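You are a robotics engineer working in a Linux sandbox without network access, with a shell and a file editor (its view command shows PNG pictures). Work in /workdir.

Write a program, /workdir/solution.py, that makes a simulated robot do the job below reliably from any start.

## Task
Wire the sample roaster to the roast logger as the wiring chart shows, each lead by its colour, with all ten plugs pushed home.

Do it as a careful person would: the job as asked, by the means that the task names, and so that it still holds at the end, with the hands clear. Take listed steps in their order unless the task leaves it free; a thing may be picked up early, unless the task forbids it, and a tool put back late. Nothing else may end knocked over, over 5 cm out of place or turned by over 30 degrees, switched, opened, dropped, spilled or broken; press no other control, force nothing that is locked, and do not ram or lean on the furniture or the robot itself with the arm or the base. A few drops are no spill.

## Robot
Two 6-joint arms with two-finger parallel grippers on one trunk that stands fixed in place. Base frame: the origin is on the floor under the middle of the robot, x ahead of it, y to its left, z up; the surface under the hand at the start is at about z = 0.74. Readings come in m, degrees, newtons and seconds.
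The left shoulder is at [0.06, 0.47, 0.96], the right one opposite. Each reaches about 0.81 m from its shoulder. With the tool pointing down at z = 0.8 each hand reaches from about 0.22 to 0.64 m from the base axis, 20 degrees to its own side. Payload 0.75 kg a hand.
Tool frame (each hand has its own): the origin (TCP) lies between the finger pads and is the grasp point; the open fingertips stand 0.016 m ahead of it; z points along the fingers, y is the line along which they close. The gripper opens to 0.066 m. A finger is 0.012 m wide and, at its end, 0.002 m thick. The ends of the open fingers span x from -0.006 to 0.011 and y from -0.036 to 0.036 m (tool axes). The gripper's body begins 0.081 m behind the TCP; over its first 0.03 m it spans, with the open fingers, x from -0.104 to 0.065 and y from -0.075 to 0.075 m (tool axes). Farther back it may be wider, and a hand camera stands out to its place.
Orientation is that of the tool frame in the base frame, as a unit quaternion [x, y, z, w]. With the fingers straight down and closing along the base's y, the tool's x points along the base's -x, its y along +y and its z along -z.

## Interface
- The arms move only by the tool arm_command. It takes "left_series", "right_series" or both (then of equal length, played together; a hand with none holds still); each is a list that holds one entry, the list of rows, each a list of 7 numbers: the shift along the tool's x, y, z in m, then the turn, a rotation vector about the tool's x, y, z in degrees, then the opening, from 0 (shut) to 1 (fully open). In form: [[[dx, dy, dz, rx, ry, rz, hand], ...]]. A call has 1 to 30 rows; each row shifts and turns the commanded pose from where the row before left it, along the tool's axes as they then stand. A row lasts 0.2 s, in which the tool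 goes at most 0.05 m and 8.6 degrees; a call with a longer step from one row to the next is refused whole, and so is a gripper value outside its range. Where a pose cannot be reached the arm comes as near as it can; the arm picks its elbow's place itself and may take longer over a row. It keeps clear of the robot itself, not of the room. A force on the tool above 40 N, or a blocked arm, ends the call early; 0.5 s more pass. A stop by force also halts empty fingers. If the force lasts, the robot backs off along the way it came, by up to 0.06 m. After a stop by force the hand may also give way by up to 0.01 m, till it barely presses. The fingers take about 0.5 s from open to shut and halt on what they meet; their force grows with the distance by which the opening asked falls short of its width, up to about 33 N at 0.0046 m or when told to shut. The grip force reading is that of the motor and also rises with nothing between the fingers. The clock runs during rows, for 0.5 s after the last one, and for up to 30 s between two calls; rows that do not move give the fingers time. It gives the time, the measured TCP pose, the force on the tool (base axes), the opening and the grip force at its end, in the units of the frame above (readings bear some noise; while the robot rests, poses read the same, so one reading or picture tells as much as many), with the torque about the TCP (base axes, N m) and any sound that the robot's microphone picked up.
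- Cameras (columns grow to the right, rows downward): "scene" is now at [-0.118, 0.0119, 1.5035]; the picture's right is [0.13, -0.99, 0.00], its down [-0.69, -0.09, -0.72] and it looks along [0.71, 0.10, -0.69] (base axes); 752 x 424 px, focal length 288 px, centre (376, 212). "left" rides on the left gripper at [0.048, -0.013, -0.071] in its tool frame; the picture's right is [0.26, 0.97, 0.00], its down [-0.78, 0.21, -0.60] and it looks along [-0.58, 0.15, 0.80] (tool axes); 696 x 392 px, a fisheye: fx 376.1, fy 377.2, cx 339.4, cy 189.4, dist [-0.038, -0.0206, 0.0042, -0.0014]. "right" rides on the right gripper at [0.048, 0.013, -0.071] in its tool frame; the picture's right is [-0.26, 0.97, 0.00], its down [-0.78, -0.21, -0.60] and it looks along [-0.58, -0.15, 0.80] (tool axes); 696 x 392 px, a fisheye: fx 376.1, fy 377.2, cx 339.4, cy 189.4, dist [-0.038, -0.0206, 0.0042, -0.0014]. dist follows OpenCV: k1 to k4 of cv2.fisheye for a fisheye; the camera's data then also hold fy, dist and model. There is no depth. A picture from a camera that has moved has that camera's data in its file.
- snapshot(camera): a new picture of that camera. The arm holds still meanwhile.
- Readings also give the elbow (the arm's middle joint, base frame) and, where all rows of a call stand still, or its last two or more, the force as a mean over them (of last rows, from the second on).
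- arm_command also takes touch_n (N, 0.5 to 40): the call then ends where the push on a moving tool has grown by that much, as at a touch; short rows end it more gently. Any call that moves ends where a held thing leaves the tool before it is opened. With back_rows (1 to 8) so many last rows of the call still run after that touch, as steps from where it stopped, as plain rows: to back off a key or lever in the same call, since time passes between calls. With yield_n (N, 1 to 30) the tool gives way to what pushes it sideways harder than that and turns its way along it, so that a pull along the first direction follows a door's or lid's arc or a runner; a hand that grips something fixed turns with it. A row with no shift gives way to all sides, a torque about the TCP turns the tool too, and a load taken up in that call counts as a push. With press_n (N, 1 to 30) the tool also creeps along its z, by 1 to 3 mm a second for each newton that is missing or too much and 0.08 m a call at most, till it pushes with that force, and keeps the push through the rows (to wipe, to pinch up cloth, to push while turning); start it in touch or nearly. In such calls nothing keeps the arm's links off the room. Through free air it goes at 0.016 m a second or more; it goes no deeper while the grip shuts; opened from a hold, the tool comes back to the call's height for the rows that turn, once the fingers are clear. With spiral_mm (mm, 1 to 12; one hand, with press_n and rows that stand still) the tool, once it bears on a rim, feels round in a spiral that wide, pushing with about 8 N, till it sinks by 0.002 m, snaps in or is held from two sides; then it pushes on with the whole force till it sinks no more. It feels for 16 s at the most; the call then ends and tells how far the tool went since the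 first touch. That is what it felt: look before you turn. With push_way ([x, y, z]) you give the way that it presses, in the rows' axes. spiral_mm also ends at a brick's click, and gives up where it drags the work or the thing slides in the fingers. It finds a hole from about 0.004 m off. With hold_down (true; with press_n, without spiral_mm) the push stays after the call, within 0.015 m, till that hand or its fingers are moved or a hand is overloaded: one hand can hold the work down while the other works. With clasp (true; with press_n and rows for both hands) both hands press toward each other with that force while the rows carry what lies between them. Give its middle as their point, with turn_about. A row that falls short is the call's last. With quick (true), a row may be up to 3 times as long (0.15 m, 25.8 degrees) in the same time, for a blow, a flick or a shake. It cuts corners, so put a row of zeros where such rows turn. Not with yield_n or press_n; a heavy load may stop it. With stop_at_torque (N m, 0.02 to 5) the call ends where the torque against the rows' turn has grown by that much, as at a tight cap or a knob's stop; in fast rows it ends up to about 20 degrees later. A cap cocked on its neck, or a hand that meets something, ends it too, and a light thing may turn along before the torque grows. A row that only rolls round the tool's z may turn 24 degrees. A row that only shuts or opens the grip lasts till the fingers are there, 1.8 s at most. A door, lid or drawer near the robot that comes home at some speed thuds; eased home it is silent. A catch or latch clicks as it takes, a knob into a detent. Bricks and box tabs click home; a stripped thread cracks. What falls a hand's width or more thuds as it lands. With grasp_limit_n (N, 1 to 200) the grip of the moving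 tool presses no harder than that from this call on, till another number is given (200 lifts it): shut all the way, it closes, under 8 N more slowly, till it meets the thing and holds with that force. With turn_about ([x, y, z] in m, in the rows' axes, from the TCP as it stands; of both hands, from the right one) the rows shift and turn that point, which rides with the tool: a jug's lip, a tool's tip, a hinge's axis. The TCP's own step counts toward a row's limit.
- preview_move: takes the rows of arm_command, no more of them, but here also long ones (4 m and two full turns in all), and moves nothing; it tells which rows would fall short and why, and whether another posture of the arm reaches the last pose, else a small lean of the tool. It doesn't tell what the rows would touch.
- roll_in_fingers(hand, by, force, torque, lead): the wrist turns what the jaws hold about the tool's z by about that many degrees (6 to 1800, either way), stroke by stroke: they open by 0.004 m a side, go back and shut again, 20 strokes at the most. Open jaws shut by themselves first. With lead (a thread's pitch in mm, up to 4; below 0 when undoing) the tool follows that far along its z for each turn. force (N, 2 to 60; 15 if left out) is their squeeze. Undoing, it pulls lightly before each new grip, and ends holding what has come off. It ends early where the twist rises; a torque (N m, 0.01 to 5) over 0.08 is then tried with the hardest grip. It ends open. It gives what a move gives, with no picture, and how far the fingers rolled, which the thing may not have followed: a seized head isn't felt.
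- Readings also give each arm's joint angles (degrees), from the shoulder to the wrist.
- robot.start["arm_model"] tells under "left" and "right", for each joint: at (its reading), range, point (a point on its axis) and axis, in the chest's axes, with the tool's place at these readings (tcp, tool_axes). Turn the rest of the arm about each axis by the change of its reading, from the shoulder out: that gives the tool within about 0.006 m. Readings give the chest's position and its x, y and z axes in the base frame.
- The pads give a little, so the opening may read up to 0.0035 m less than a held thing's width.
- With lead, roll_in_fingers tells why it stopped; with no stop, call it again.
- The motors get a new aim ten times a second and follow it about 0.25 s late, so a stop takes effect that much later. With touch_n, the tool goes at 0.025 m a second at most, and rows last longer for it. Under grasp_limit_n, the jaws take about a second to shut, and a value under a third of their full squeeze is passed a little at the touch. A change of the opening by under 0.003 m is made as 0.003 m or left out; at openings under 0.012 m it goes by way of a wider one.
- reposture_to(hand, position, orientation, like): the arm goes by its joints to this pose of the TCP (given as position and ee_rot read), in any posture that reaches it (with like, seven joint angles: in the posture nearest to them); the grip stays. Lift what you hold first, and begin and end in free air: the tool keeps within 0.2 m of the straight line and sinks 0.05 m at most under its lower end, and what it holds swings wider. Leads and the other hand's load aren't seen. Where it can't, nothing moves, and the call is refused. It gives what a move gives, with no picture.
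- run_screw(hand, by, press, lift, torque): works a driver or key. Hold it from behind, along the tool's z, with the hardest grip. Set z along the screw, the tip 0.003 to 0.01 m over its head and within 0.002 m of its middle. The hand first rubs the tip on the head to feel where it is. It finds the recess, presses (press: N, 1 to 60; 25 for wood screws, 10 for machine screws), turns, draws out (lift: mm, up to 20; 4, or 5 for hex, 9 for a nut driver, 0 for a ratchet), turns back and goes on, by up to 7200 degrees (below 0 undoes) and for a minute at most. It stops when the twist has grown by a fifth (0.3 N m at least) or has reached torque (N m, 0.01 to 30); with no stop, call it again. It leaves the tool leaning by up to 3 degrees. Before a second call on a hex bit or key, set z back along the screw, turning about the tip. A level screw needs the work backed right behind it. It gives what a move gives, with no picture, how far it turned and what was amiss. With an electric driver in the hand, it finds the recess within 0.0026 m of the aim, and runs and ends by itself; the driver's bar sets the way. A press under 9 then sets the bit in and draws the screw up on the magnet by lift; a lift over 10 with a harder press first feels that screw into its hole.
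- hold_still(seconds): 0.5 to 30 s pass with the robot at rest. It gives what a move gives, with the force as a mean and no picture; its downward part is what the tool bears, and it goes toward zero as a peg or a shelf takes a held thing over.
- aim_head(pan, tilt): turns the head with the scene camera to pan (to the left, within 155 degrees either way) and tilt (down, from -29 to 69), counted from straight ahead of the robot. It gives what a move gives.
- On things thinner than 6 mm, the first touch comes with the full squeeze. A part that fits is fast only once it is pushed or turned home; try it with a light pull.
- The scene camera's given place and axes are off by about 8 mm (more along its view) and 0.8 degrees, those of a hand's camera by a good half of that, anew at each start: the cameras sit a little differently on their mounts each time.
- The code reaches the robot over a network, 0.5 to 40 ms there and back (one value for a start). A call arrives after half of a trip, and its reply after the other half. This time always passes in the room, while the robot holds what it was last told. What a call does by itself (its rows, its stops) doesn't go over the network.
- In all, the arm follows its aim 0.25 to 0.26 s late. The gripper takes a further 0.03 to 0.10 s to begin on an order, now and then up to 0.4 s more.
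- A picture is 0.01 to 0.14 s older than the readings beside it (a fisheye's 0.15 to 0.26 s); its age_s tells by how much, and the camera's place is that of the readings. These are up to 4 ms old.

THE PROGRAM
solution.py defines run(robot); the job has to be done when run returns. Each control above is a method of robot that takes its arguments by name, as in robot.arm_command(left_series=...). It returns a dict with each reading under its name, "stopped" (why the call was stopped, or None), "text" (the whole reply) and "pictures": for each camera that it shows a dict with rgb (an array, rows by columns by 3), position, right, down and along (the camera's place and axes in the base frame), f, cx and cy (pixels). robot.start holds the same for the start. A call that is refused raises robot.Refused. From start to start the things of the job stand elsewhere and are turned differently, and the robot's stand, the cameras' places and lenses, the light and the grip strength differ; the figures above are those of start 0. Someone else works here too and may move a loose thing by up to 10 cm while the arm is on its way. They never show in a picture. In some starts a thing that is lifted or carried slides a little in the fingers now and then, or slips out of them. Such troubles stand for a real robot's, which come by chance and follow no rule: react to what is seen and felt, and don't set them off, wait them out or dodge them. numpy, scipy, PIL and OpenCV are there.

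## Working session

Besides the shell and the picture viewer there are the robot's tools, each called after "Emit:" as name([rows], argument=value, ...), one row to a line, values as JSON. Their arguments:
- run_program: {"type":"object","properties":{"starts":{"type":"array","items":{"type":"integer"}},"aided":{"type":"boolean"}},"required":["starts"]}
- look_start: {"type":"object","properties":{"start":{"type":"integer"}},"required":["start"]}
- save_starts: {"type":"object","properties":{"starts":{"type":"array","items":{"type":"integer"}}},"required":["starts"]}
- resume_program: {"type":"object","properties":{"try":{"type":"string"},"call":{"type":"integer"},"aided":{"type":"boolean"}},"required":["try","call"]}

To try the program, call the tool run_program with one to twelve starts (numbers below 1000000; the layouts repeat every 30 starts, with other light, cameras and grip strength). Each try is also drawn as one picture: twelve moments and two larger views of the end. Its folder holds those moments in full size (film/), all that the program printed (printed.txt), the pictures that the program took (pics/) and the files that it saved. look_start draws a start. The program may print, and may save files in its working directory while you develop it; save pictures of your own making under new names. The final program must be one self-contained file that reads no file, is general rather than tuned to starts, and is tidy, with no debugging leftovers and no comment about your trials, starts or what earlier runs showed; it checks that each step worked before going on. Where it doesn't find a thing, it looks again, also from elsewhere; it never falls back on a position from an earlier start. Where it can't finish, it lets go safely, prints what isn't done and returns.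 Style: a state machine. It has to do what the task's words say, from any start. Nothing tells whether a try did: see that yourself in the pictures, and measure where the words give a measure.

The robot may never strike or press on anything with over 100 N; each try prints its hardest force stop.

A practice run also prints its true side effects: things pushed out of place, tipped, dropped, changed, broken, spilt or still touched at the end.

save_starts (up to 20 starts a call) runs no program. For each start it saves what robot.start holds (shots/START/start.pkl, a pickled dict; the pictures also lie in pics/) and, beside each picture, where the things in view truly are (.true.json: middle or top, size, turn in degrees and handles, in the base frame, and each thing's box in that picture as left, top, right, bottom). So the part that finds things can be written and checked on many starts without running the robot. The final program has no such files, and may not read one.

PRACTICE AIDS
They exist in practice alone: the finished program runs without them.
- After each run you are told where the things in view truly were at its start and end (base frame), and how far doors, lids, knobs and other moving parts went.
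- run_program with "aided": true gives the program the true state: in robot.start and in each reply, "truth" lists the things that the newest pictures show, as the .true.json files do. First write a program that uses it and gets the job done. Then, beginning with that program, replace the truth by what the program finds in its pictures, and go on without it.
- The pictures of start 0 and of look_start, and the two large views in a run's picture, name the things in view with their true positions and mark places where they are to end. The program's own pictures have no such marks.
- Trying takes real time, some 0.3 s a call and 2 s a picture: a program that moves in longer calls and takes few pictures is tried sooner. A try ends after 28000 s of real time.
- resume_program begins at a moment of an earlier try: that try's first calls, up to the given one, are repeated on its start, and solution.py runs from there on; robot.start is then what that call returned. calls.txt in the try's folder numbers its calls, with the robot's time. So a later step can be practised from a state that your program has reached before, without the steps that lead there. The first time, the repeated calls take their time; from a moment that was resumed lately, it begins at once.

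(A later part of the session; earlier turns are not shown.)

```bash
cd /workdir && cat src/p8_job.py
```

```text
# ---------------------------------------------------------------- the job

MOST_TRIES = 12
# Where to aim the pin, in mm from the socket's middle as it is seen: there first, then in rings round it.
AIMS = [(0, 0), (0, -0.8), (0, 0.6)] + [(radius * np.sin(angle), -radius * np.cos(angle))
                                       for radius, count in ((1.4, 6), (2.6, 10))
                                       for angle in np.arange(count) * 2 * np.pi / count]


class Job:
    """The state machine: each state is a method that checks its own outcome and returns the next state."""

    def __init__(self, robot):
        self.robot = robot
        self.arms = {"roaster": Arm(robot, "left"), "logger": Arm(robot, "right")}
        self.arm, self.room = self.arms["roaster"], Room({})
        self.scene = self.scene_eye = self.end = self.plug = self.grip = self.line = None
        self.clearing = self.relaying = self.disturbed = False
        self.calibrations, self.aims, self.empty = {}, [], []
        self.place, self.missed = np.zeros(3), []

    def run(self):
        state, mishaps = self.find_devices, 0
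        while state:
            try:
                state = state()
            except (Trouble, self.robot.Refused, ValueError, cv2.error) as trouble:
                print(f"{state.__name__}: {trouble}")
                mishaps += 1
                if state == self.finish:
                    break
                state = self.recover if mishaps < (100 if self.room.ends else 3) else self.finish
        left = [str(end) for end in self.room.ends if not end.home] if self.room.ends else ["all ten plugs"]
        print(f"Not done: {', '.join(left)}." if left else "All ten plugs are home.")

    def park(self, but=None):
        for arm in self.arms.values():
            rest = Pose(hand_axes(0, 0), [0.27, arm.sign * 0.47, 1.03])
            if arm is not but and arm.hand().gap(rest)[0] > 0.05:
                self.arm = arm
                travel(arm, rest, self.room, rest=1)

    def use(self, arm):
        self.park(but=arm)
        self.arm, self.room.frames = arm, self.calibrations[arm].frames

    def other(self, arm):
        return next(other for other in self.arms.values() if other is not arm)

    def view_scene(self):
        self.scene = Picture(self.robot.snapshot(camera="scene")["pictures"]["scene"])

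    def count_try(self):
        self.end.tries += 1
        if self.end.tries > MOST_TRIES:
            raise Trouble(f"{self.end} is given up")

    def check_hold(self, picture):
        """Make sure that the plug is still in the fingers, and see how it lies in them now."""
        arm = self.arm
        if not holds_plug(arm):
            raise Trouble(f"{self.end} slipped out")
        if holds_squarely(arm):
            arm.held = sight_held(arm, picture, self.end.colour) or squared(arm.held)

    def loose_plug(self, end):
        """Where the scene camera shows an end's plug, or None. Of two, it is the one on its device's side."""
        room, side = self.room, self.room.side(end)
        plugs = [plug for score, plug in survey_bench(self.scene, self.scene_eye, room, end.colour) if score > 0.35
                 and not any(other is end and np.linalg.norm(plug.p - place) < 15 * MM for other, place in self.empty)]
        if not any(other.seated and other.colour == end.colour for other in room.ends):
            plugs = sorted((plug for plug in plugs[:2] if side * (plug.p[1] - room.middle[1]) > -0.08),
                           key=lambda plug: -side * plug.p[1])
        return plugs[0] if plugs else None

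    def choose_arm(self):
        """The socket's own arm, if it can take the plug straight there; else an arm that can move the plug."""
        end, own = self.end, self.end.arm
        direct = [] if self.clearing or self.missed else [(own, push_costs(own, self.room, end))]
        for arm, costs in direct + [(self.arms[end.device], None), (self.other(self.arms[end.device]), None)]:
            self.grip, self.relaying = choose_grip(arm, self.plug, self.room, costs, self.missed), costs is None
            if self.grip:
                arm.opening = self.grip.opening
                return arm
        return own if own.sign * self.plug.p[1] > 0 else self.other(own)

    # The states

    def find_devices(self):
        self.park()
        for pan, tilt in ((3, 50), (3, 42), (18, 50), (-12, 50)):
            self.robot.aim_head(pan=pan, tilt=tilt)
            self.view_scene()
            self.room.frames = find_devices(self.scene) or {}
            if self.room.frames:
                return self.calibrate
        raise Trouble("the roaster and the logger were not found")

    def calibrate(self):
        rough, frames = self.room.frames, {}
        self.calibrations = {arm: Calibration(arm, rough) for arm in self.arms.values()}
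        for name, arm in self.arms.items():
            self.use(arm)
            self.calibrations[arm].measure(name, self.room, (0.25, 0.25, 0.25, 0.16, 0.25, 0.16))
            frames[name] = self.room.frames[name]
        for calibration in self.calibrations.values():
            calibration.frames.update(frames)
        self.scene_eye = correct_scene_eye(self.scene, rough, frames)
        return self.read_chart

    def read_chart(self):
        for heading in (20, 35, 5, 28):
            try:
                labels = {}
                for name, arm in self.arms.items():
                    self.use(arm)
                    labels[name] = read_labels(arm, self.room, name, heading * DEG)
                self.room.ends = read_wiring(self.arms["logger"], self.room, labels, heading * DEG)
                return self.share_out
            except Trouble as trouble:
                print(f"read_chart: {trouble}")
        raise Trouble("the wiring chart could not be read")

    def share_out(self):
        """Give each socket to the arm on its side, unless the other one pushes better there and can see it."""
        for end in self.room.ends:
            end.arm = self.arms[end.device]
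        for name, own in self.arms.items():
            other = self.other(own)
            far = [end for end in self.room.ends if end.device == name
                   and best_push(other, self.room, end)[0] + 4 < best_push(own, self.room, end)[0]]
            if far:
                self.use(other)
                self.calibrations[other].measure(name, self.room, (0.25, 0.18))
                for end in far:
                    end.arm = other
        return self.survey

    def survey(self):
        """Choose the next plug, first any that is to be checked.

        Each device is filled from its inner socket outward, so that no lead gets wound round a seated one.
        A plug that would come to lie under the next lead is moved away first.
        """
        room, middle = self.room, self.room.middle[1]
        ends = [end for end in room.ends if not end.home and end.tries < MOST_TRIES]
        if not ends:
            return self.inspect
        self.end = end = min(ends, key=lambda end: (not end.seated, end.tries // 5, DEVICES.index(end.device),
                                                    abs(room.socket(end).p[1] - middle)))
        if end.seated:
            return self.check
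        self.count_try()
        self.park()
        self.view_scene()
        self.plug, self.clearing = self.loose_plug(end), False
        for other in ends:
            plug = other.device == end.device and other.tries == 0 and self.loose_plug(other)
            if plug and room.under_lead(end, plug.p):
                self.end, self.plug, self.clearing, other.tries = other, plug, True, 1
                break
        if self.plug and np.linalg.norm(self.plug.p - self.place) > 8 * MM:
            self.place, self.missed = self.plug.p, []
        return self.locate if self.plug else self.search

    def search(self):
        """Go over the bench with the hand cameras for a plug that the scene camera does not show."""
        middle = self.room.middle
        for arm in sorted(self.arms.values(), key=lambda arm: arm.sign != self.room.side(self.end)):
            self.use(arm)
            arm.opening = FULL_OPENING
            for y, x in itertools.product((0.06, 0.24, 0.42), (middle[0] - 0.08, middle[0] - 0.24)):
                spot = np.array([x, middle[1] + arm.sign * y, PLUG_Z])
                try:
                    picture = look_at(arm, self.room, spot, hand_axes(0, 20 * DEG), 0.25)
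                except Trouble:
                    continue
                self.plug = seek_plug(arm, picture, self.end.colour, spot, self.room)
                if self.plug:
                    return self.locate
        self.end.tries += 3
        raise Trouble(f"{self.end} was not found")

    def locate(self):
        """Look at the plug with the hand that is to take it."""
        arm, guess = self.choose_arm(), self.plug
        self.use(arm)
        aslant = hand_axes(guess.yaw / 3, 5 * DEG)
        for axes in (self.grip.pose(guess).R if self.grip else hand_axes(0, 20 * DEG), aslant):
            self.plug = seek_plug(arm, look_at(arm, self.room, guess.p, axes), self.end.colour, guess.p, self.room)
            if self.plug:
                taker = self.choose_arm()
                if self.grip is None:
                    raise Trouble(f"{self.end} is out of reach")
                if taker is arm:
                    return self.grasp
                self.count_try()
                return self.locate
        self.empty.append((self.end, guess.p))
        raise Trouble(f"{self.end} is not where it seemed to be")

    def grasp(self):
        arm, self.disturbed = self.arm, True
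        travel(arm, backed(self.grip.pose(self.plug), 0.032), self.room)
        plug, _ = sight_plug(arm, arm.look(), self.end.colour, self.plug)
        if plug is None:
            raise Trouble(f"{self.end} has moved")
        if self.grip.cost(plug) > self.grip.cost(self.plug) + 20:
            self.plug = plug
            self.count_try()
            return self.grasp if self.choose_arm() is arm and self.grip else self.locate
        self.missed.append(self.grip)
        close_on(arm, self.grip.pose(plug), level(plug.p, plug.yaw))
        width = arm.width
        arm.go_first(arm.hand().shifted(UP * 0.05), backed(arm.hand(), 0.035), step=0.012)
        picture = arm.look()
        if arm.width < width - PLUG_WIDTH / 2 or (self.grip.back and sight_plug(arm, picture, self.end.colour, plug)[0]):
            arm.held = None
            raise Trouble(f"{self.end} stayed on the bench")
        self.check_hold(picture)
        self.missed, self.empty = [], []
        return self.carry if holds_squarely(arm) and not self.relaying else self.set_down

    def set_down(self):
        """Lay the plug where it can be taken better."""
        arm = self.arm
        spot = choose_spot(arm, self.room, self.end, self.scene, self.scene_eye)
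        if spot is None:
            raise Trouble(f"there is no place for {self.end}")
        travel(arm, spot.shifted(UP * 0.04) @ arm.held.inv(), self.room, step=0.03)
        lay_down(arm, spot)
        let_go(arm)
        return self.survey

    def carry(self):
        arm = self.arm
        _, self.line = push_line(arm, self.room, self.end, arm.held)
        if self.line is None:
            return self.set_down
        before = (self.line @ Pose(p=[-0.085, 0, 0])).shifted(UP * 0.025)
        travel(arm, before @ arm.held.inv(), self.room, step=0.03)
        self.check_hold(arm.look())
        self.aims = list(AIMS)
        return self.line_up

    def line_up(self):
        """Bring the pin close to the socket and see where the two truly are."""
        arm, end, tip = self.arm, self.end, pin_tip(self.arm.held, self.end.colour)
        arm.go(*(self.line @ Pose(p=[x, 0, 0]) @ tip.inv() for x in (-0.044, -0.036)), step=0.007)
        arm.creep(self.line, tip, -0.014, 2 * MM, touch=0)
        arm.send([np.zeros(6)])
        picture = arm.look()
        self.check_hold(picture)
        frames, plugs = self.room.frames, [arm.hand() @ arm.held, *self.room.seated_plugs()]
        frames[end.device] = sight_front(arm, picture, end.device, frames[end.device], plugs) or frames[end.device]
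        self.line = Pose(self.line.R, self.room.socket(end).p)
        return self.insert

    def insert(self):
        """Feel the pin into the socket and push it home; if it stays on the rim, draw back for another aim."""
        arm, end, tip = self.arm, self.end, pin_tip(self.arm.held, self.end.colour)
        line, arm.snapped = self.line.shifted(np.r_[0, self.aims.pop(0)] * MM), False
        depth = arm.creep(line, tip, 6 * MM, 1.5 * MM, touch=-3 * MM).p[0]
        if depth > -3 * MM and holds_plug(arm):
            depth = press(arm, line, tip, PIN_LENGTH[end.colour], vigour=min(0.5 + end.pushes, 2.5))
        return self.release if depth > ENTERED or arm.snapped or not holds_plug(arm) else self.draw_back

    def draw_back(self):
        arm = self.arm
        arm.relax()
        arm.go(arm.hand().shifted(-self.line.R[:, 0] * 0.05), step=0.007, rest=2)
        self.end.seated = False
        self.check_hold(arm.look())
        return self.line_up if self.aims else self.set_down

    def release(self):
        end = self.end
        end.seated, end.snapped, end.gap, end.pushes = True, self.arm.snapped, None, end.pushes + 1
        end.roll = turn_vector(self.room.socket(end).R.T @ self.line.R)[0]
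        let_go(self.arm)
        return self.check

    def check(self):
        """See whether a plug sits home in its socket, sticks out of it or is gone."""
        end, arm, gap, empty = self.end, self.end.arm, None, False
        self.use(arm)
        arm.opening = REGRIP_OPENING
        for heading, tilt in ((0, 30), (20, 20), (-20, 30)):
            try:
                picture = look_at(arm, self.room, self.room.socket(end)([-PLUG_NOSE, 0, 0]),
                                  hand_axes(-arm.sign * heading * DEG, tilt * DEG, end.roll), 0.15)
            except Trouble:
                continue
            frame = self.room.frames[end.device]
            front = sight_front(arm, picture, end.device, frame, self.room.seated_plugs())
            socket = (front or frame) @ Pose(p=SOCKET_PLACES[end.socket])
            plug = sight_seated(arm, picture, socket, end)
            if plug is None:
                empty |= fit_disc(picture, socket.inv() @ arm.eye(), end.device, np.zeros(3))[1] > 0.9
                continue
            self.plug, gap = plug, -socket.inv()(plug.p)[0] - PLUG_NOSE
            if front:
                break
        if gap is None:
            end.seated = end.home = end.snapped and not empty
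            return self.survey
        end.judge(gap)
        return self.survey if end.home else self.push_again

    def push_again(self):
        """Take a plug that sticks out: push it on if it is still latched, else put it in anew."""
        arm, end, room = self.arm, self.end, self.room.without(self.end)
        self.count_try()
        held = by_body(best_push(arm, room, end)[1])
        _, self.line = push_line(arm, room, end, held)
        if self.line is None:
            raise Trouble(f"{end} cannot be pushed on")
        plug = Pose(self.line.R, self.plug.p)
        arm.opening, self.aims, self.disturbed = REGRIP_OPENING, list(AIMS), True
        travel(arm, backed(plug @ held.inv(), 0.032), self.room)
        close_on(arm, plug @ held.inv(), plug)
        if not end.snapped:
            return self.draw_back
        press(arm, self.line, pin_tip(arm.held, end.colour), PIN_LENGTH[end.colour], latched=True)
        return self.release

    def inspect(self):
        """Have every plug checked once more, since work on one lead may have tugged at another."""
        if not self.disturbed:
            return self.finish
        self.disturbed = False
        for end in self.room.ends:
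            end.home &= end.tries >= MOST_TRIES
        return self.survey

    def recover(self):
        """After a mishap: put down what is held, free the hand and start over with a look."""
        arm = self.arm
        if arm.held is not None and holds_plug(arm) and not self.end.seated:
            try:
                arm.relax()
                return self.set_down()
            except Trouble as trouble:
                print(f"recover: {trouble}")
        if arm.hand().p[2] < TABLE_Z + 0.09 or arm.opening == 0:
            let_go(arm)
        return self.survey if self.room.ends else self.find_devices

    def finish(self):
        if self.arm.opening == 0:
            let_go(self.arm)
        self.park()


def run(robot):
    Job(robot).run()
```

```bash
cd /workdir && cat src/p3_sight.py src/p5_calib.py src/p7_chart.py; cat tmp/dev.py tmp/full.py tmp/sum.sh tmp/ed.py tmp/e22.py tmp/mkres.py
```

```text
# ---------------------------------------------------------------- colours and outlines

# Colours as multiples of the bench's grey, and the hues (degrees) that count as them.
SHADES = {"yellow": (2.3, 2.0, 0.85), "green": (0.77, 1.55, 1.03), "red": (2.0, 0.78, 0.72),
          "blue": (0.75, 1.2, 2.0), "white": (2.2, 2.2, 2.2), "roaster": (0.32, 0.63, 0.57)}
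HUES = {"red": (-35, 24), "yellow": (28, 95), "green": (100, 178), "blue": (188, 265), "roaster": (140, 200)}


def chroma(rgb):
    return rgb @ np.array([1, np.exp(2j * np.pi / 3), np.exp(-2j * np.pi / 3)], np.complex64)


class Light:
    """The bench's grey at some of its points in a picture, and the multiple of it at which the camera burns out."""

    def __init__(self, picture, eye, points):
        pixels = picture.project(eye, points).reshape(1, -1, 2)
        self.grey = np.median(sample(picture.rgb, pixels)[picture.holds(pixels)], axis=0) + 1
        brightest = np.percentile(cv2.blur(picture.rgb, (3, 3)).max(-1), 99.9)
        self.ceiling = max(min(brightest, 250) / self.grey.max(), 1.25)

    def tint(self, rgb, colour):
        """How strongly pixels show a colour: about 1 at full, 0 on the bench."""
        balanced, shade = np.minimum(rgb / self.grey, self.ceiling), np.minimum(SHADES[colour], self.ceiling)
        seen, pale = chroma(balanced), balanced.min(-1) - 1
        if colour == "white":
            shown = (pale - np.maximum(np.abs(seen) - 0.35, 0)) / (shade[0] - 1)
        else:
            low, high = np.radians(HUES[colour])
            inside = (high - low) / 2 - np.abs(wrap(np.angle(seen) - (low + high) / 2))
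            strength = np.maximum(np.abs(seen) - (0.3 * np.maximum(pale, 0) if colour == "blue" else 0), 0)
            shown = strength / abs(chroma(shade)) * np.clip(inside / (12 * DEG), 0, 1)
        return shown.astype(np.float32)


def rounded_box(half, radius):
    quarter = np.linspace(0, np.pi / 2, 4)
    corner = np.array([[np.sin(a), np.cos(a) * np.cos(b), np.cos(a) * np.sin(b)] for a in quarter for b in quarter])
    corner = np.array(half) - radius + radius * corner
    return np.concatenate([corner * signs for signs in itertools.product((-1, 1), repeat=3)])


def rod(*rings):
    """A round body along x, given by (x, radius) pairs."""
    angles = np.arange(36) * np.pi / 18
    return np.array([[x, radius * np.cos(a), radius * np.sin(a)] for x, radius in rings for a in angles])


def hull(pixels):
    return cv2.convexHull(pixels.astype(np.float32))


def depth_inside(polygon, pixels):
    return np.array([cv2.pointPolygonTest(polygon, (float(u), float(v)), True) for u, v in pixels])


def outline(picture, eye, body, spacing=2.5):
    """Points of a convex body on its outline in the picture, with the outward normals there."""
    pixels = picture.project(eye, body)
    order = cv2.convexHull(pixels.astype(np.float32), returnPoints=False)[:, 0]
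    order = np.r_[order, order[0]]
    sides = np.diff(pixels[order], axis=0)
    run = np.r_[0, np.cumsum(np.linalg.norm(sides, axis=1))]
    at = np.arange(0, run[-1], max(spacing, run[-1] / 200))
    points = np.stack([np.interp(at, run, column) for column in body[order].T], 1)
    normals = unit(sides[np.searchsorted(run, at, "right") - 1] @ [[0, -1], [1, 0]])
    outward = np.sum(normals * (picture.project(eye, points) - pixels.mean(0)), 1)
    return points, normals * np.sign(outward)[:, None]


def falling_edges(field, pixels, normals, reach):
    """Along each normal: the offset and the size of the field's steepest fall."""
    steps = np.arange(-reach - 2, reach + 2.1, 0.5)
    values = sample(field, pixels[:, None] + steps[:, None] * normals[:, None], np.nan)
    fall = np.nan_to_num(values[:, :-4] - values[:, 4:], nan=-1.0)
    fall = ndimage.gaussian_filter1d(fall, 1.0, axis=1)
    best = np.clip((fall * (1 - 0.3 * (steps[2:-2] / reach) ** 2)).argmax(1), 1, fall.shape[1] - 2)
    before, peak, after = (fall[np.arange(len(best)), best + k] for k in (-1, 0, 1))
    fine = np.clip(0.5 * (before - after) / np.minimum(before - 2 * peak + after, -1e-6), -1, 1)
    return steps[best + 2] + 0.5 * fine, peak


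def fit_outline(picture, field, bodies, eye_of, spread, reaches, covers=(), least=0.08):
    """Fit the view of convex bodies to a field that is high inside them.

    eye_of(x) is the camera's pose in the bodies' frame, spread the prior spread of x, covers the
    outlines of whatever hides them. Returns x and the share of the outline that was found.
    """
    x, share = np.zeros(len(spread)), 0.0
    for reach in reaches:
        eye, parts = eye_of(x), []
        hulls = [hull(picture.project(eye, body)) for body in bodies]
        for k, body in enumerate(bodies):
            points, normals = outline(picture, eye, body)
            pixels = picture.project(eye, points)
            free = picture.holds(pixels, 4)
            for polygon in [*covers, *hulls[:k], *hulls[k + 1:]]:
                free &= depth_inside(polygon, pixels + normals) < -1.5
            parts.append((points[free], pixels[free], normals[free]))
        points, pixels, normals = map(np.concatenate, zip(*parts))
        if len(points) < 12:
            return x, 0.0
        offsets, falls = falling_edges(field, pixels, normals, reach)
        weights = np.clip(falls / least - 0.5, 0, 1)
        found = pixels + offsets[:, None] * normals
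        scale = max(reach / 4, 0.6)

        def misses(x):
            return np.sum((picture.project(eye_of(x), points) - found) * normals, 1)

        for _ in range(4):
            miss = misses(x)
            J = np.stack([(misses(x + 1e-5 * step) - miss) / 1e-5 for step in np.eye(len(x))], 1)
            w = weights / (1 + (miss / scale) ** 2) / (3 * scale) ** 2
            x = x - np.linalg.solve(J.T @ (J * w[:, None]) + np.diag(spread ** -2.0), J.T @ (w * miss) + x / spread ** 2)
        share = np.mean((weights > 0.5) & (np.abs(misses(x)) < 1.2))
    return x, share
# ---------------------------------------------------------------- an arm's own errors

class Calibration:
    """Fits an arm's joint zeros, its camera's mount and the devices' frames to its sightings of the sockets.

    The frames take up what is left of the arm's errors, so each arm has its own.
    """

    SPREAD = np.r_[np.array([0.5, 0.5, 0.5, 3, 3, 3]) * DEG, [0.5 * DEG] * 3, [5 * MM] * 3,
                   [30 * MM, 30 * MM, 0.3 * MM, 2 * DEG] * len(DEVICES)]

    def __init__(self, arm, rough_frames):
        self.arm, self.rough_frames, self.frames = arm, dict(rough_frames), dict(rough_frames)
        self.x, self.covariance, self.views = np.zeros(len(self.SPREAD)), None, []

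    def _unpack(self, x):
        x, mount = x * self.SPREAD, self.arm.stated_mount
        frames = {name: level(rough.p + off[:3], rough.yaw + off[3])
                  for (name, rough), off in zip(self.rough_frames.items(), x[12:].reshape(-1, 4))}
        return x[:6], Pose(turn(x[6:9]) @ mount.R, mount.p + x[9:12]), frames

    def _eye(self, x, name, q):
        zero, mount, frames = self._unpack(x)
        return frames[name].inv() @ self.arm.chain.forward(q + zero) @ mount

    def _misses(self, x):
        return np.concatenate([picture.project(self._eye(x, name, q), SOCKET_PLACES[list(seen)]) - list(seen.values())
                               for name, q, picture, seen in self.views]).ravel()

    def _refit(self):
        def residuals(x):
            misses = self._misses(x) / 0.8
            return np.r_[misses / (1 + (misses / 2) ** 2) ** 0.35, x]

        rough = least_squares(lambda x: np.r_[self._misses(x) / 2, x], self.x, method="lm")
        fine = least_squares(residuals, rough.x, method="lm")
        self.x, self.covariance = fine.x, np.linalg.inv(fine.jac.T @ fine.jac)
        self.arm.zero, self.arm.mount, frames = self._unpack(self.x)
        self.frames.update({name: frames[name] for name, *_ in self.views})

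    def _doubt(self, name, q):
        """How far a device's sockets may show from where they are expected in a posture."""
        places = np.array([self._eye(self.x + step, name, q).inv().p for step in [0, *1e-3 * np.eye(len(self.x))]])
        J = (places[1:] - places[0]).T / 1e-3
        return np.sqrt(np.trace(J @ self.covariance @ J.T))

    def _viewpoints(self, name, room, axes, distance, angles, gap):
        for *degrees, angle in itertools.product(*axes, angles):
            hand = viewpoint(self.arm, self.frames[name].p, hand_axes(*np.radians(degrees)), distance, angle * DEG)
            q = self.arm.solve(hand) if room.clearance(hand, self.arm.opening) > gap else None
            if self.arm.leeway(q) > 5 * DEG and abs(q[3]) < 90 * DEG:
                yield hand, q

    def _look_from(self, hand, name, room, first):
        try:
            travel(self.arm, hand, room)
        except Trouble:
            return False
        picture = self.arm.look()
        seen = sight_sockets(picture, self.frames[name].inv() @ self.arm.eye(), name, None if first else 0.02)
        if len(seen) < (5 if first else 3):
            return False
        self.views.append((name, self.arm.q, picture, seen))
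        self._refit()
        return True

    def measure(self, name, room, distances):
        """Look at all of a device's sockets from afar, then from these distances on the sides that tell the most."""
        self.arm.opening, distances, tried = FULL_OPENING, list(distances), []
        afar = self._viewpoints(name, room, ([0], (33, 22), [0]), 0.39, (18, 14, 22, 10, 26, 42, 6, 30), 0.06)
        if not any(self._look_from(hand, name, room, first=True) for hand, _ in afar):
            raise Trouble(f"the {self.arm.side} hand did not find the sockets of the {name}")
        sides = (-35, -15, 0, 15, 35), (15, 30, 42), (-20, 0, 20)
        for _ in range(len(distances) + 4):
            choice = [(self._doubt(name, q), hand, q) for distance in distances[:1]
                      for hand, q in self._viewpoints(name, room, sides, distance, [21], 0.025)
                      if all(np.abs(q - other).max() > 10 * DEG for other in tried)]
            if not choice:
                break
            _, hand, q = max(choice, key=lambda view: view[0] if view[0] < 9 * MM else -view[0])
            tried.append(q)
            if self._look_from(hand, name, room, first=False):
                distances.pop(0)


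def correct_scene_eye(picture, rough_frames, frames):
    """The scene camera's pose that puts the devices where the hands have found them."""
    feet = np.array([[0, y, TABLE_Z - SOCKET_Z] for y in (-0.05, 0.05)])
    pixels = picture.project(picture.pose, np.concatenate([rough_frames[name](feet) for name in frames]))
    points = np.concatenate([frame(feet) for frame in frames.values()])

    def eye_of(x):
        return Pose(turn(x[:3] * 1.5 * DEG) @ picture.pose.R, picture.pose.p + x[3:] * 8 * MM)

    return eye_of(least_squares(lambda x: np.r_[(picture.project(eye_of(x), points) - pixels).ravel() / 2, x],
                                np.zeros(6)).x)
# ---------------------------------------------------------------- reading the chart

CHART = Pose(turn([0, 25 * DEG, 0]), np.array([158, -26, 137]) * MM)  # in the logger's frame
CHART_ROWS = np.array([[0, 0, z * MM] for z in (65, 32.5, 0, -32.5, -65)])
LABEL_PLACES = SOCKET_PLACES + [0, 0, 22.5 * MM]


def read_patches(arm, room, frame, places, half, axes, distance, angle):
    """Flat pictures of five patches of print: the hand looks at the middle one, then at any that was hidden."""
    patch = grid(0, np.linspace(half[0], -half[0], 100), np.linspace(half[1], -half[1], 40)).swapaxes(0, 1) * MM
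    patches = {}
    for aim in (2, 0, 4, 1, 3):
        if aim not in patches:
            picture = look_at(arm, room, frame(places[aim]), axes, distance, angle)
            covers = finger_covers(arm, picture)
            for k, place in enumerate(places):
                pixels = picture.project(arm.eye(), frame(patch + place))
                rim = pixels[::13, ::11].reshape(-1, 2)
                if picture.holds(rim).all() and all(depth_inside(cover, rim).max() < -3 for cover in covers):
                    patches.setdefault(k, sample(picture.rgb, pixels))
    if len(patches) < len(places):
        raise Trouble("some of the print is hidden")
    return [patches[k] for k in range(len(places))]


def word_shape(patch):
    """A printed word, light or dark, brought to one size, as a unit vector."""
    grey = cv2.GaussianBlur(patch.mean(-1), (0, 0), 0.8)
    ink = np.abs(grey - np.median(np.concatenate([grey[0], grey[-1]])))
    inked = np.argwhere(ink >= 0.5 * np.percentile(ink, 97))
    places = inked.mean(0) + inked.std(0) * grid(np.linspace(-2, 2, 20), np.linspace(-2, 2, 40), 0)[..., :2]
    shape = cv2.GaussianBlur(sample(ink, places[..., ::-1]), (0, 0), 0.8)
    return unit((shape - shape.mean()).ravel())


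def pair_off(likeness, least):
    """The column that goes with each row, if every pair is alike enough."""
    rows, columns = linear_sum_assignment(-likeness)
    if likeness[rows, columns].min() < least:
        raise Trouble("the chart is not clear")
    return [int(column) for column in columns]


def read_labels(arm, room, name, heading):
    """The shapes of the words over a device's sockets."""
    axes = hand_axes(-arm.sign * heading / 2, 35 * DEG)
    return np.array([word_shape(patch) for patch in
                     read_patches(arm, room, room.frames[name], LABEL_PLACES, (24, 11.5), axes, 0.24, 18 * DEG)])


def read_wiring(arm, room, labels, heading):
    """The ends of the leads: each row's colour, and the sockets whose labels look like the row's two words."""
    left, right = (read_patches(arm, room, room.frames["logger"] @ CHART, CHART_ROWS + [0, y * MM, 0], (half, 14),
                                hand_axes(heading, 30 * DEG), 0.28, 42 * DEG) for y, half in ((113, 41), (-88, 45)))
    sockets = {name: pair_off(np.array([word_shape(word) for word in words]) @ labels[name].T, 0.6)
               for name, words in (("roaster", left), ("logger", [patch[:, 40:] for patch in right]))}
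    bars = np.array([patch[12:28, 4:22].mean((0, 1)) / np.median(patch[:, 40:], (0, 1)) for patch in right])
    shades = np.array([SHADES[colour] for colour in COLOURS]) / SHADES["white"]
    colours = pair_off(1 - np.abs(chroma(bars)[:, None] - chroma(shades)), 0.55)
    return [End(COLOURS[colour], name, sockets[name][row]) for row, colour in enumerate(colours) for name in DEVICES]
import pickle,time
LOG=[]; TRACE=[]
np.set_printoptions(suppress=True, linewidth=170, precision=1)
def desc(p): return 'None' if p is None else '%s %s'%(p.p*1000,Rotation.from_matrix(p.R).as_euler('xyz',degrees=True))
class Spy:
    def __init__(s, robot):
        s.r=robot; s.start=robot.start; s.Refused=robot.Refused; s.last=robot.start; s.n=0; s.truth=robot.start.get('truth'); s.job=None
    def __getattr__(s, name):
        f=getattr(s.r,name)
        def g(**k):
            r=f(**k); s.n+=1
            if r.get('truth'): s.truth=r['truth']
            if 'time' in r: s.last=r
            if name=='arm_command':
                x=[l for l in r['text'].split('\n') if l.startswith(('heard','stopped')) or 'short by' in l]
                if x: say('      TEXT',s.n,[l[:110] for l in x])
            if name=='snapshot':
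                J=s.job; P=lambda p:None if p is None else (p.R,p.p)
                a={a.side:a for a in J.arms.values()}.get(k['camera']) if J else None
                LOG.append(dict(n=s.n,cam=k['camera'],pic=r['pictures'][k['camera']],truth=r.get('truth'),read={a:b for a,b in s.last.items() if a not in('pictures','truth')},
                    state=getattr(J,'state',''),end=J and J.end and (J.end.colour,J.end.device,J.end.socket),held=a and P(a.held),grey=a and a.light and (a.light.grey,a.light.ceiling),plug=J and P(J.plug),
                    frames=J and {k:P(v) for k,v in J.room.frames.items()},ends=J and [(e.colour,e.device,e.socket,e.seated,e.roll) for e in J.room.ends]))
            return r
        return g
NOTES=[]
def say(*a):
    NOTES.append(' '.join(map(str,a)))
def dump(robot):
    pickle.dump(dict(log=LOG,start=robot.start),open('log.pkl','wb')); open('notes.txt','w').write('\n'.join(NOTES)+'\n')
def cal_key(robot):
    j=robot.start['pictures']['scene']; return '%.3f %.3f %.3f'%tuple(j['position'])+' %.1f'%j['f']
def spy_on(name,show,owner=None,when=lambda:True):
    f=getattr(owner,name) if owner else globals()[name]
    def g(*a,**k):
        n=len(SHARES); r=f(*a,**k); when() and say('    ',name,show(r,*a,**k),'#%d'%(len(LOG)-1),*['%.2f'%v for v in SHARES[n:n+6]]); return r
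    setattr(owner,name,g) if owner else globals().__setitem__(name,g)
SHARES=[]; STATS=dict(pecks=0,snaps=0,relays=0,troubles=0,again=0)
def instrument(robot):
    global fit_outline
    fo=fit_outline
    def fit_outline(*a,**k):
        r=fo(*a,**k); SHARES.append(r[1]); return r
    nudge=Arm.nudge
    def nudge2(s,*a,**k):
        r=nudge(s,*a,**k); TRACE.append((s.hand(),s.force)); return r
    Arm.nudge=nudge2
    def tr(goal,tip,last=8,force=False):
        out=' '.join('(%.1f %.1f %.1f%s)'%(*((goal.inv()@h@tip).p*1000),' %.0fN'%np.linalg.norm(f) if force else '') for h,f in TRACE[-last:]); n=len(TRACE); TRACE.clear(); return '%d: %s'%(n,out)
    spy_on('creep',lambda r,s,goal,tip,end,*a,**k:tr(goal,tip,10 if end>0.004 else 3),Arm)
    spy_on('press',lambda r,a,line,tip,*b,**k:tr(line,tip,20,True)+' q %s'%(a.q/DEG).round())
    spy_on('seek_plug',lambda r,*a,**k:desc(r))
    spy_on('sight_plug',lambda r,*a,**k:desc(r[0]),when=lambda:robot.job.state=='grasp')
    spy_on('sight_held',lambda r,*a,**k:desc(r))
    spy_on('sight_front',lambda r,*a,**k:r and r.p*1000)
    spy_on('sight_seated',lambda r,a,p,socket,end:r and desc(socket.inv()@r))
    spy_on('pair_off',lambda r,m,least:'%s %s %s'%(r,np.round(100*m[range(5),r]),np.round(100*(m[range(5),r]-np.where(np.eye(5)[r]>0,-1,m).max(1)))))
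    spy_on('fit_disc',lambda r,*a,**k:'%.2f'%r[1],when=lambda:robot.job.state=='check')
    spy_on('choose_spot',lambda r,*a,**k:desc(r))
    spy_on('close_on',lambda r,a,*b:'%.4f %s'%(a.width,desc(a.held)))
    spy_on('measure',lambda r,C,name,*a:'%s %s %s rms %.2f %s %.1f %s'%(C.arm.side,name,[len(v[3]) for v in C.views],C._misses(C.x).std(),C.frames[name].p*1000,C.frames[name].yaw/DEG,C.arm.zero/DEG),Calibration)
    for name in [n for n in vars(Job) if n in STATES]:
        def wrap_state(f,name):
            def g(s):
                s.state=name; say(robot.n,name,s.end or '')
                try: r=f(s)
                except Trouble as t: say('  TROUBLE',t,'w%.4f'%s.arm.width,'#%d'%(len(LOG)-1)); STATS['troubles']+=1; raise
                if name=='survey' and r==s.locate: say('    ->',s.end,desc(s.plug))
                if name=='locate' and s.grip: say('    grip',s.arm.side,s.relaying,round(s.grip.tilt/DEG),round(s.grip.lean/DEG),s.grip.opening,s.grip.back,s.grip.aside,round(s.grip.swing))
                if name=='share_out': say('    arms',*[e.arm.side[0] for e in s.room.ends])
                if name in('calibrate','share_out'): pickle.dump(({k:(a.zero,a.mount.R,a.mount.p) for k,a in s.arms.items()},{k:(v.R,v.p) for k,v in s.room.frames.items()},(s.scene_eye.R,s.scene_eye.p)),open('cal.pkl','wb'))
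                for k,n in (('pecks','insert'),('relays','set_down'),('again','push_again')): STATS[k]+=name==n
                return r
            g.__name__=name; return g
        setattr(Job,name,wrap_state(getattr(Job,name),name))
STATES='find_devices calibrate read_chart share_out survey search locate grasp set_down carry line_up insert draw_back release check push_again inspect recover finish'.split()
USE_CACHE=True
def dev_run(robot,tweak=None):
    robot=Spy(robot); instrument(robot); J=Job(robot); robot.job=J
    if tweak: tweak(J)
    try: J.run()
    finally:
        dump(robot); STATS['snaps']=sum(e.home for e in J.room.ends); print(STATS)
def run(robot): dev_run(robot)
#!/bin/bash
# short account of runs
for r in "$@"; do f=/workdir/runs/$r/notes.txt; echo "== $r $(tail -1 /workdir/runs/$r/printed.txt)"
grep -n "TROUBLE\|grip.* True\|_held None\|front None\|seated None\|stopped\|short by\|push_again\|set_down\|search \|fit_disc" $f | cut -c1-${W:-130}
echo "  seat: $(grep "sight_seated \[" $f | sed -E 's/.*sight_seated \[ *([-0-9.]+).*/\1/' | tr '\n' ' ')"
echo "  maxN: $(grep " press " $f | python3 -c "
import sys,re
print(*[max(map(int,re.findall(r'(\d+)N',l)),default=0) for l in sys.stdin])")"
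[ -n "$C" ] && grep "pair_off\|rms" $f | cut -c1-130
done; true
def sub(path, old, new):
    path='/workdir/'+path; s=open(path).read(); assert s.count(old)==1,(path,old[:60],s.count(old)); open(path,'w').write(s.replace(old,new))
def cut(path, start, end, new):
    path='/workdir/'+path; s=open(path).read(); i=s.index(start); j=len(s) if end is None else s.index(end,i); open(path,'w').write(s[:i]+new+s[j:])
P1,P2,P3,P4,P5,P6,P7,P8=['src/'+n+'.py' for n in 'p1_base p2_arm p3_sight p4_things p5_calib p6_plugs p7_chart p8_job'.split()]
def first(J):
    E={(e.colour,e.device):e for e in J.room.ends}
    a=J.arms['roaster']; J.use(a)
    for key,way in ((('yellow','roaster'),[0,0.1,0.0]),(('green','roaster'),[0.0,0.0,0.1])):
        e=J.end=E[key]; s=J.room.socket(e); a.opening=0.025
        plug=s@Pose(p=[-PLUG_NOSE-0.031,0,-0.002]); held=by_body(20*DEG)
        travel(a,backed(plug@held.inv(),0.032),J.room.without(e))
        try: close_on(a,plug@held.inv(),plug)
        except Trouble as t: print(t)
        print(key,'width',a.width)
        for k in range(12):
            st=a.nudge(a.hand().p,np.array(way)/10)
            print(a.hand().p*1000,a.force,'%.4f'%a.width,st,a.reply['text'].partition('heard:')[2][:30].split('\n')[0])
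            if st: break
        a.look(); let_go(a)
    return J.finish
def run(robot): resume(robot,first)
# usage: mkres.py RUN CALL  -> prints RES constant for a resumed dev run
import sys,pickle,numpy as np
run,call=sys.argv[1],int(sys.argv[2])
def plain(x):
    if isinstance(x,dict): return {k:plain(v) for k,v in x.items()}
    if isinstance(x,(tuple,list)): return [plain(v) for v in x]
    if isinstance(x,(str,bool,int,type(None))): return x
    if isinstance(x,np.bool_): return bool(x)
    return np.round(x,7).tolist()
D=pickle.load(open(f'/workdir/runs/{run}/log.pkl','rb')); S=D['start']
nxt=[l for l in D['log'] if l['n']>call]; l=nxt[0] if nxt else D['log'][-1]
grey={s:[x['grey'] for x in D['log'] if x['cam']==s and x['grey'] is not None][-1:] for s in ('left','right')}
print('RES=',plain(dict(start={k:S[k] for k in ('arm_model','chest axes','chest position')},cams={s:{k:v for k,v in S['pictures'][s].items() if k in('right','down','along','position','f','cx','cy')} for s in('left','right')},
  cal=pickle.load(open(f'/workdir/runs/{run}/cal.pkl','rb')),frames=l['frames'],ends=[list(e) for e in l['ends']],grey=grey,arms=[x for x in open(f'/workdir/runs/{run}/notes.txt') if x.startswith('     arms') or x.startswith('    arms')][0].split()[1:],side_frames={s:[x['frames'] for x in D['log'] if x['cam']==s and x['n']<=max(call,l['n'])][-1] for s in('left','right')})))
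print('''
def resume(robot,first):
    class R:
        Refused=robot.Refused
        start={**robot.start,**RES['start'],'pictures':{s:{**c,'rgb':np.zeros((2,2,3))} for s,c in RES['cams'].items()}}
        def __getattr__(s,n): return getattr(robot,n)
    def tweak(J):
        Z,F,E=RES['cal']; P=lambda v:Pose(np.array(v[0]),v[1])
        for n,a in J.arms.items():
            a.zero=np.array(Z[n][0]); a.mount=P(Z[n][1:]); a.opening=a.width
            for g in RES['grey'][a.side]: a.light=Light.__new__(Light); a.light.grey=np.array(g[0],np.float32); a.light.ceiling=g[1]
        J.room.frames={k:P(v) for k,v in RES['frames'].items()}; J.scene_eye=P(E)
        J.calibrations={a:Calibration(a,{k:P(v) for k,v in RES['side_frames'][a.side].items()}) for a in J.arms.values()}
        J.room.ends=[End(*e) for e in RES['ends']]
        for e,s in zip(J.room.ends,RES['arms']): e.snapped=e.home=e.seated; e.arm=J.arms['roaster' if s=='l' else 'logger']
        def start(): return first(J)
        J.find_devices=start
    dev_run(R(),tweak)
def true_plug(J,colour,near):
    t=min((t for t in J.robot.truth if t['name']==colour+' plug'),key=lambda t:np.linalg.norm(np.array(t['centre'])-near)); return t['centre'],t['yaw'],t['tilt']
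''')
```

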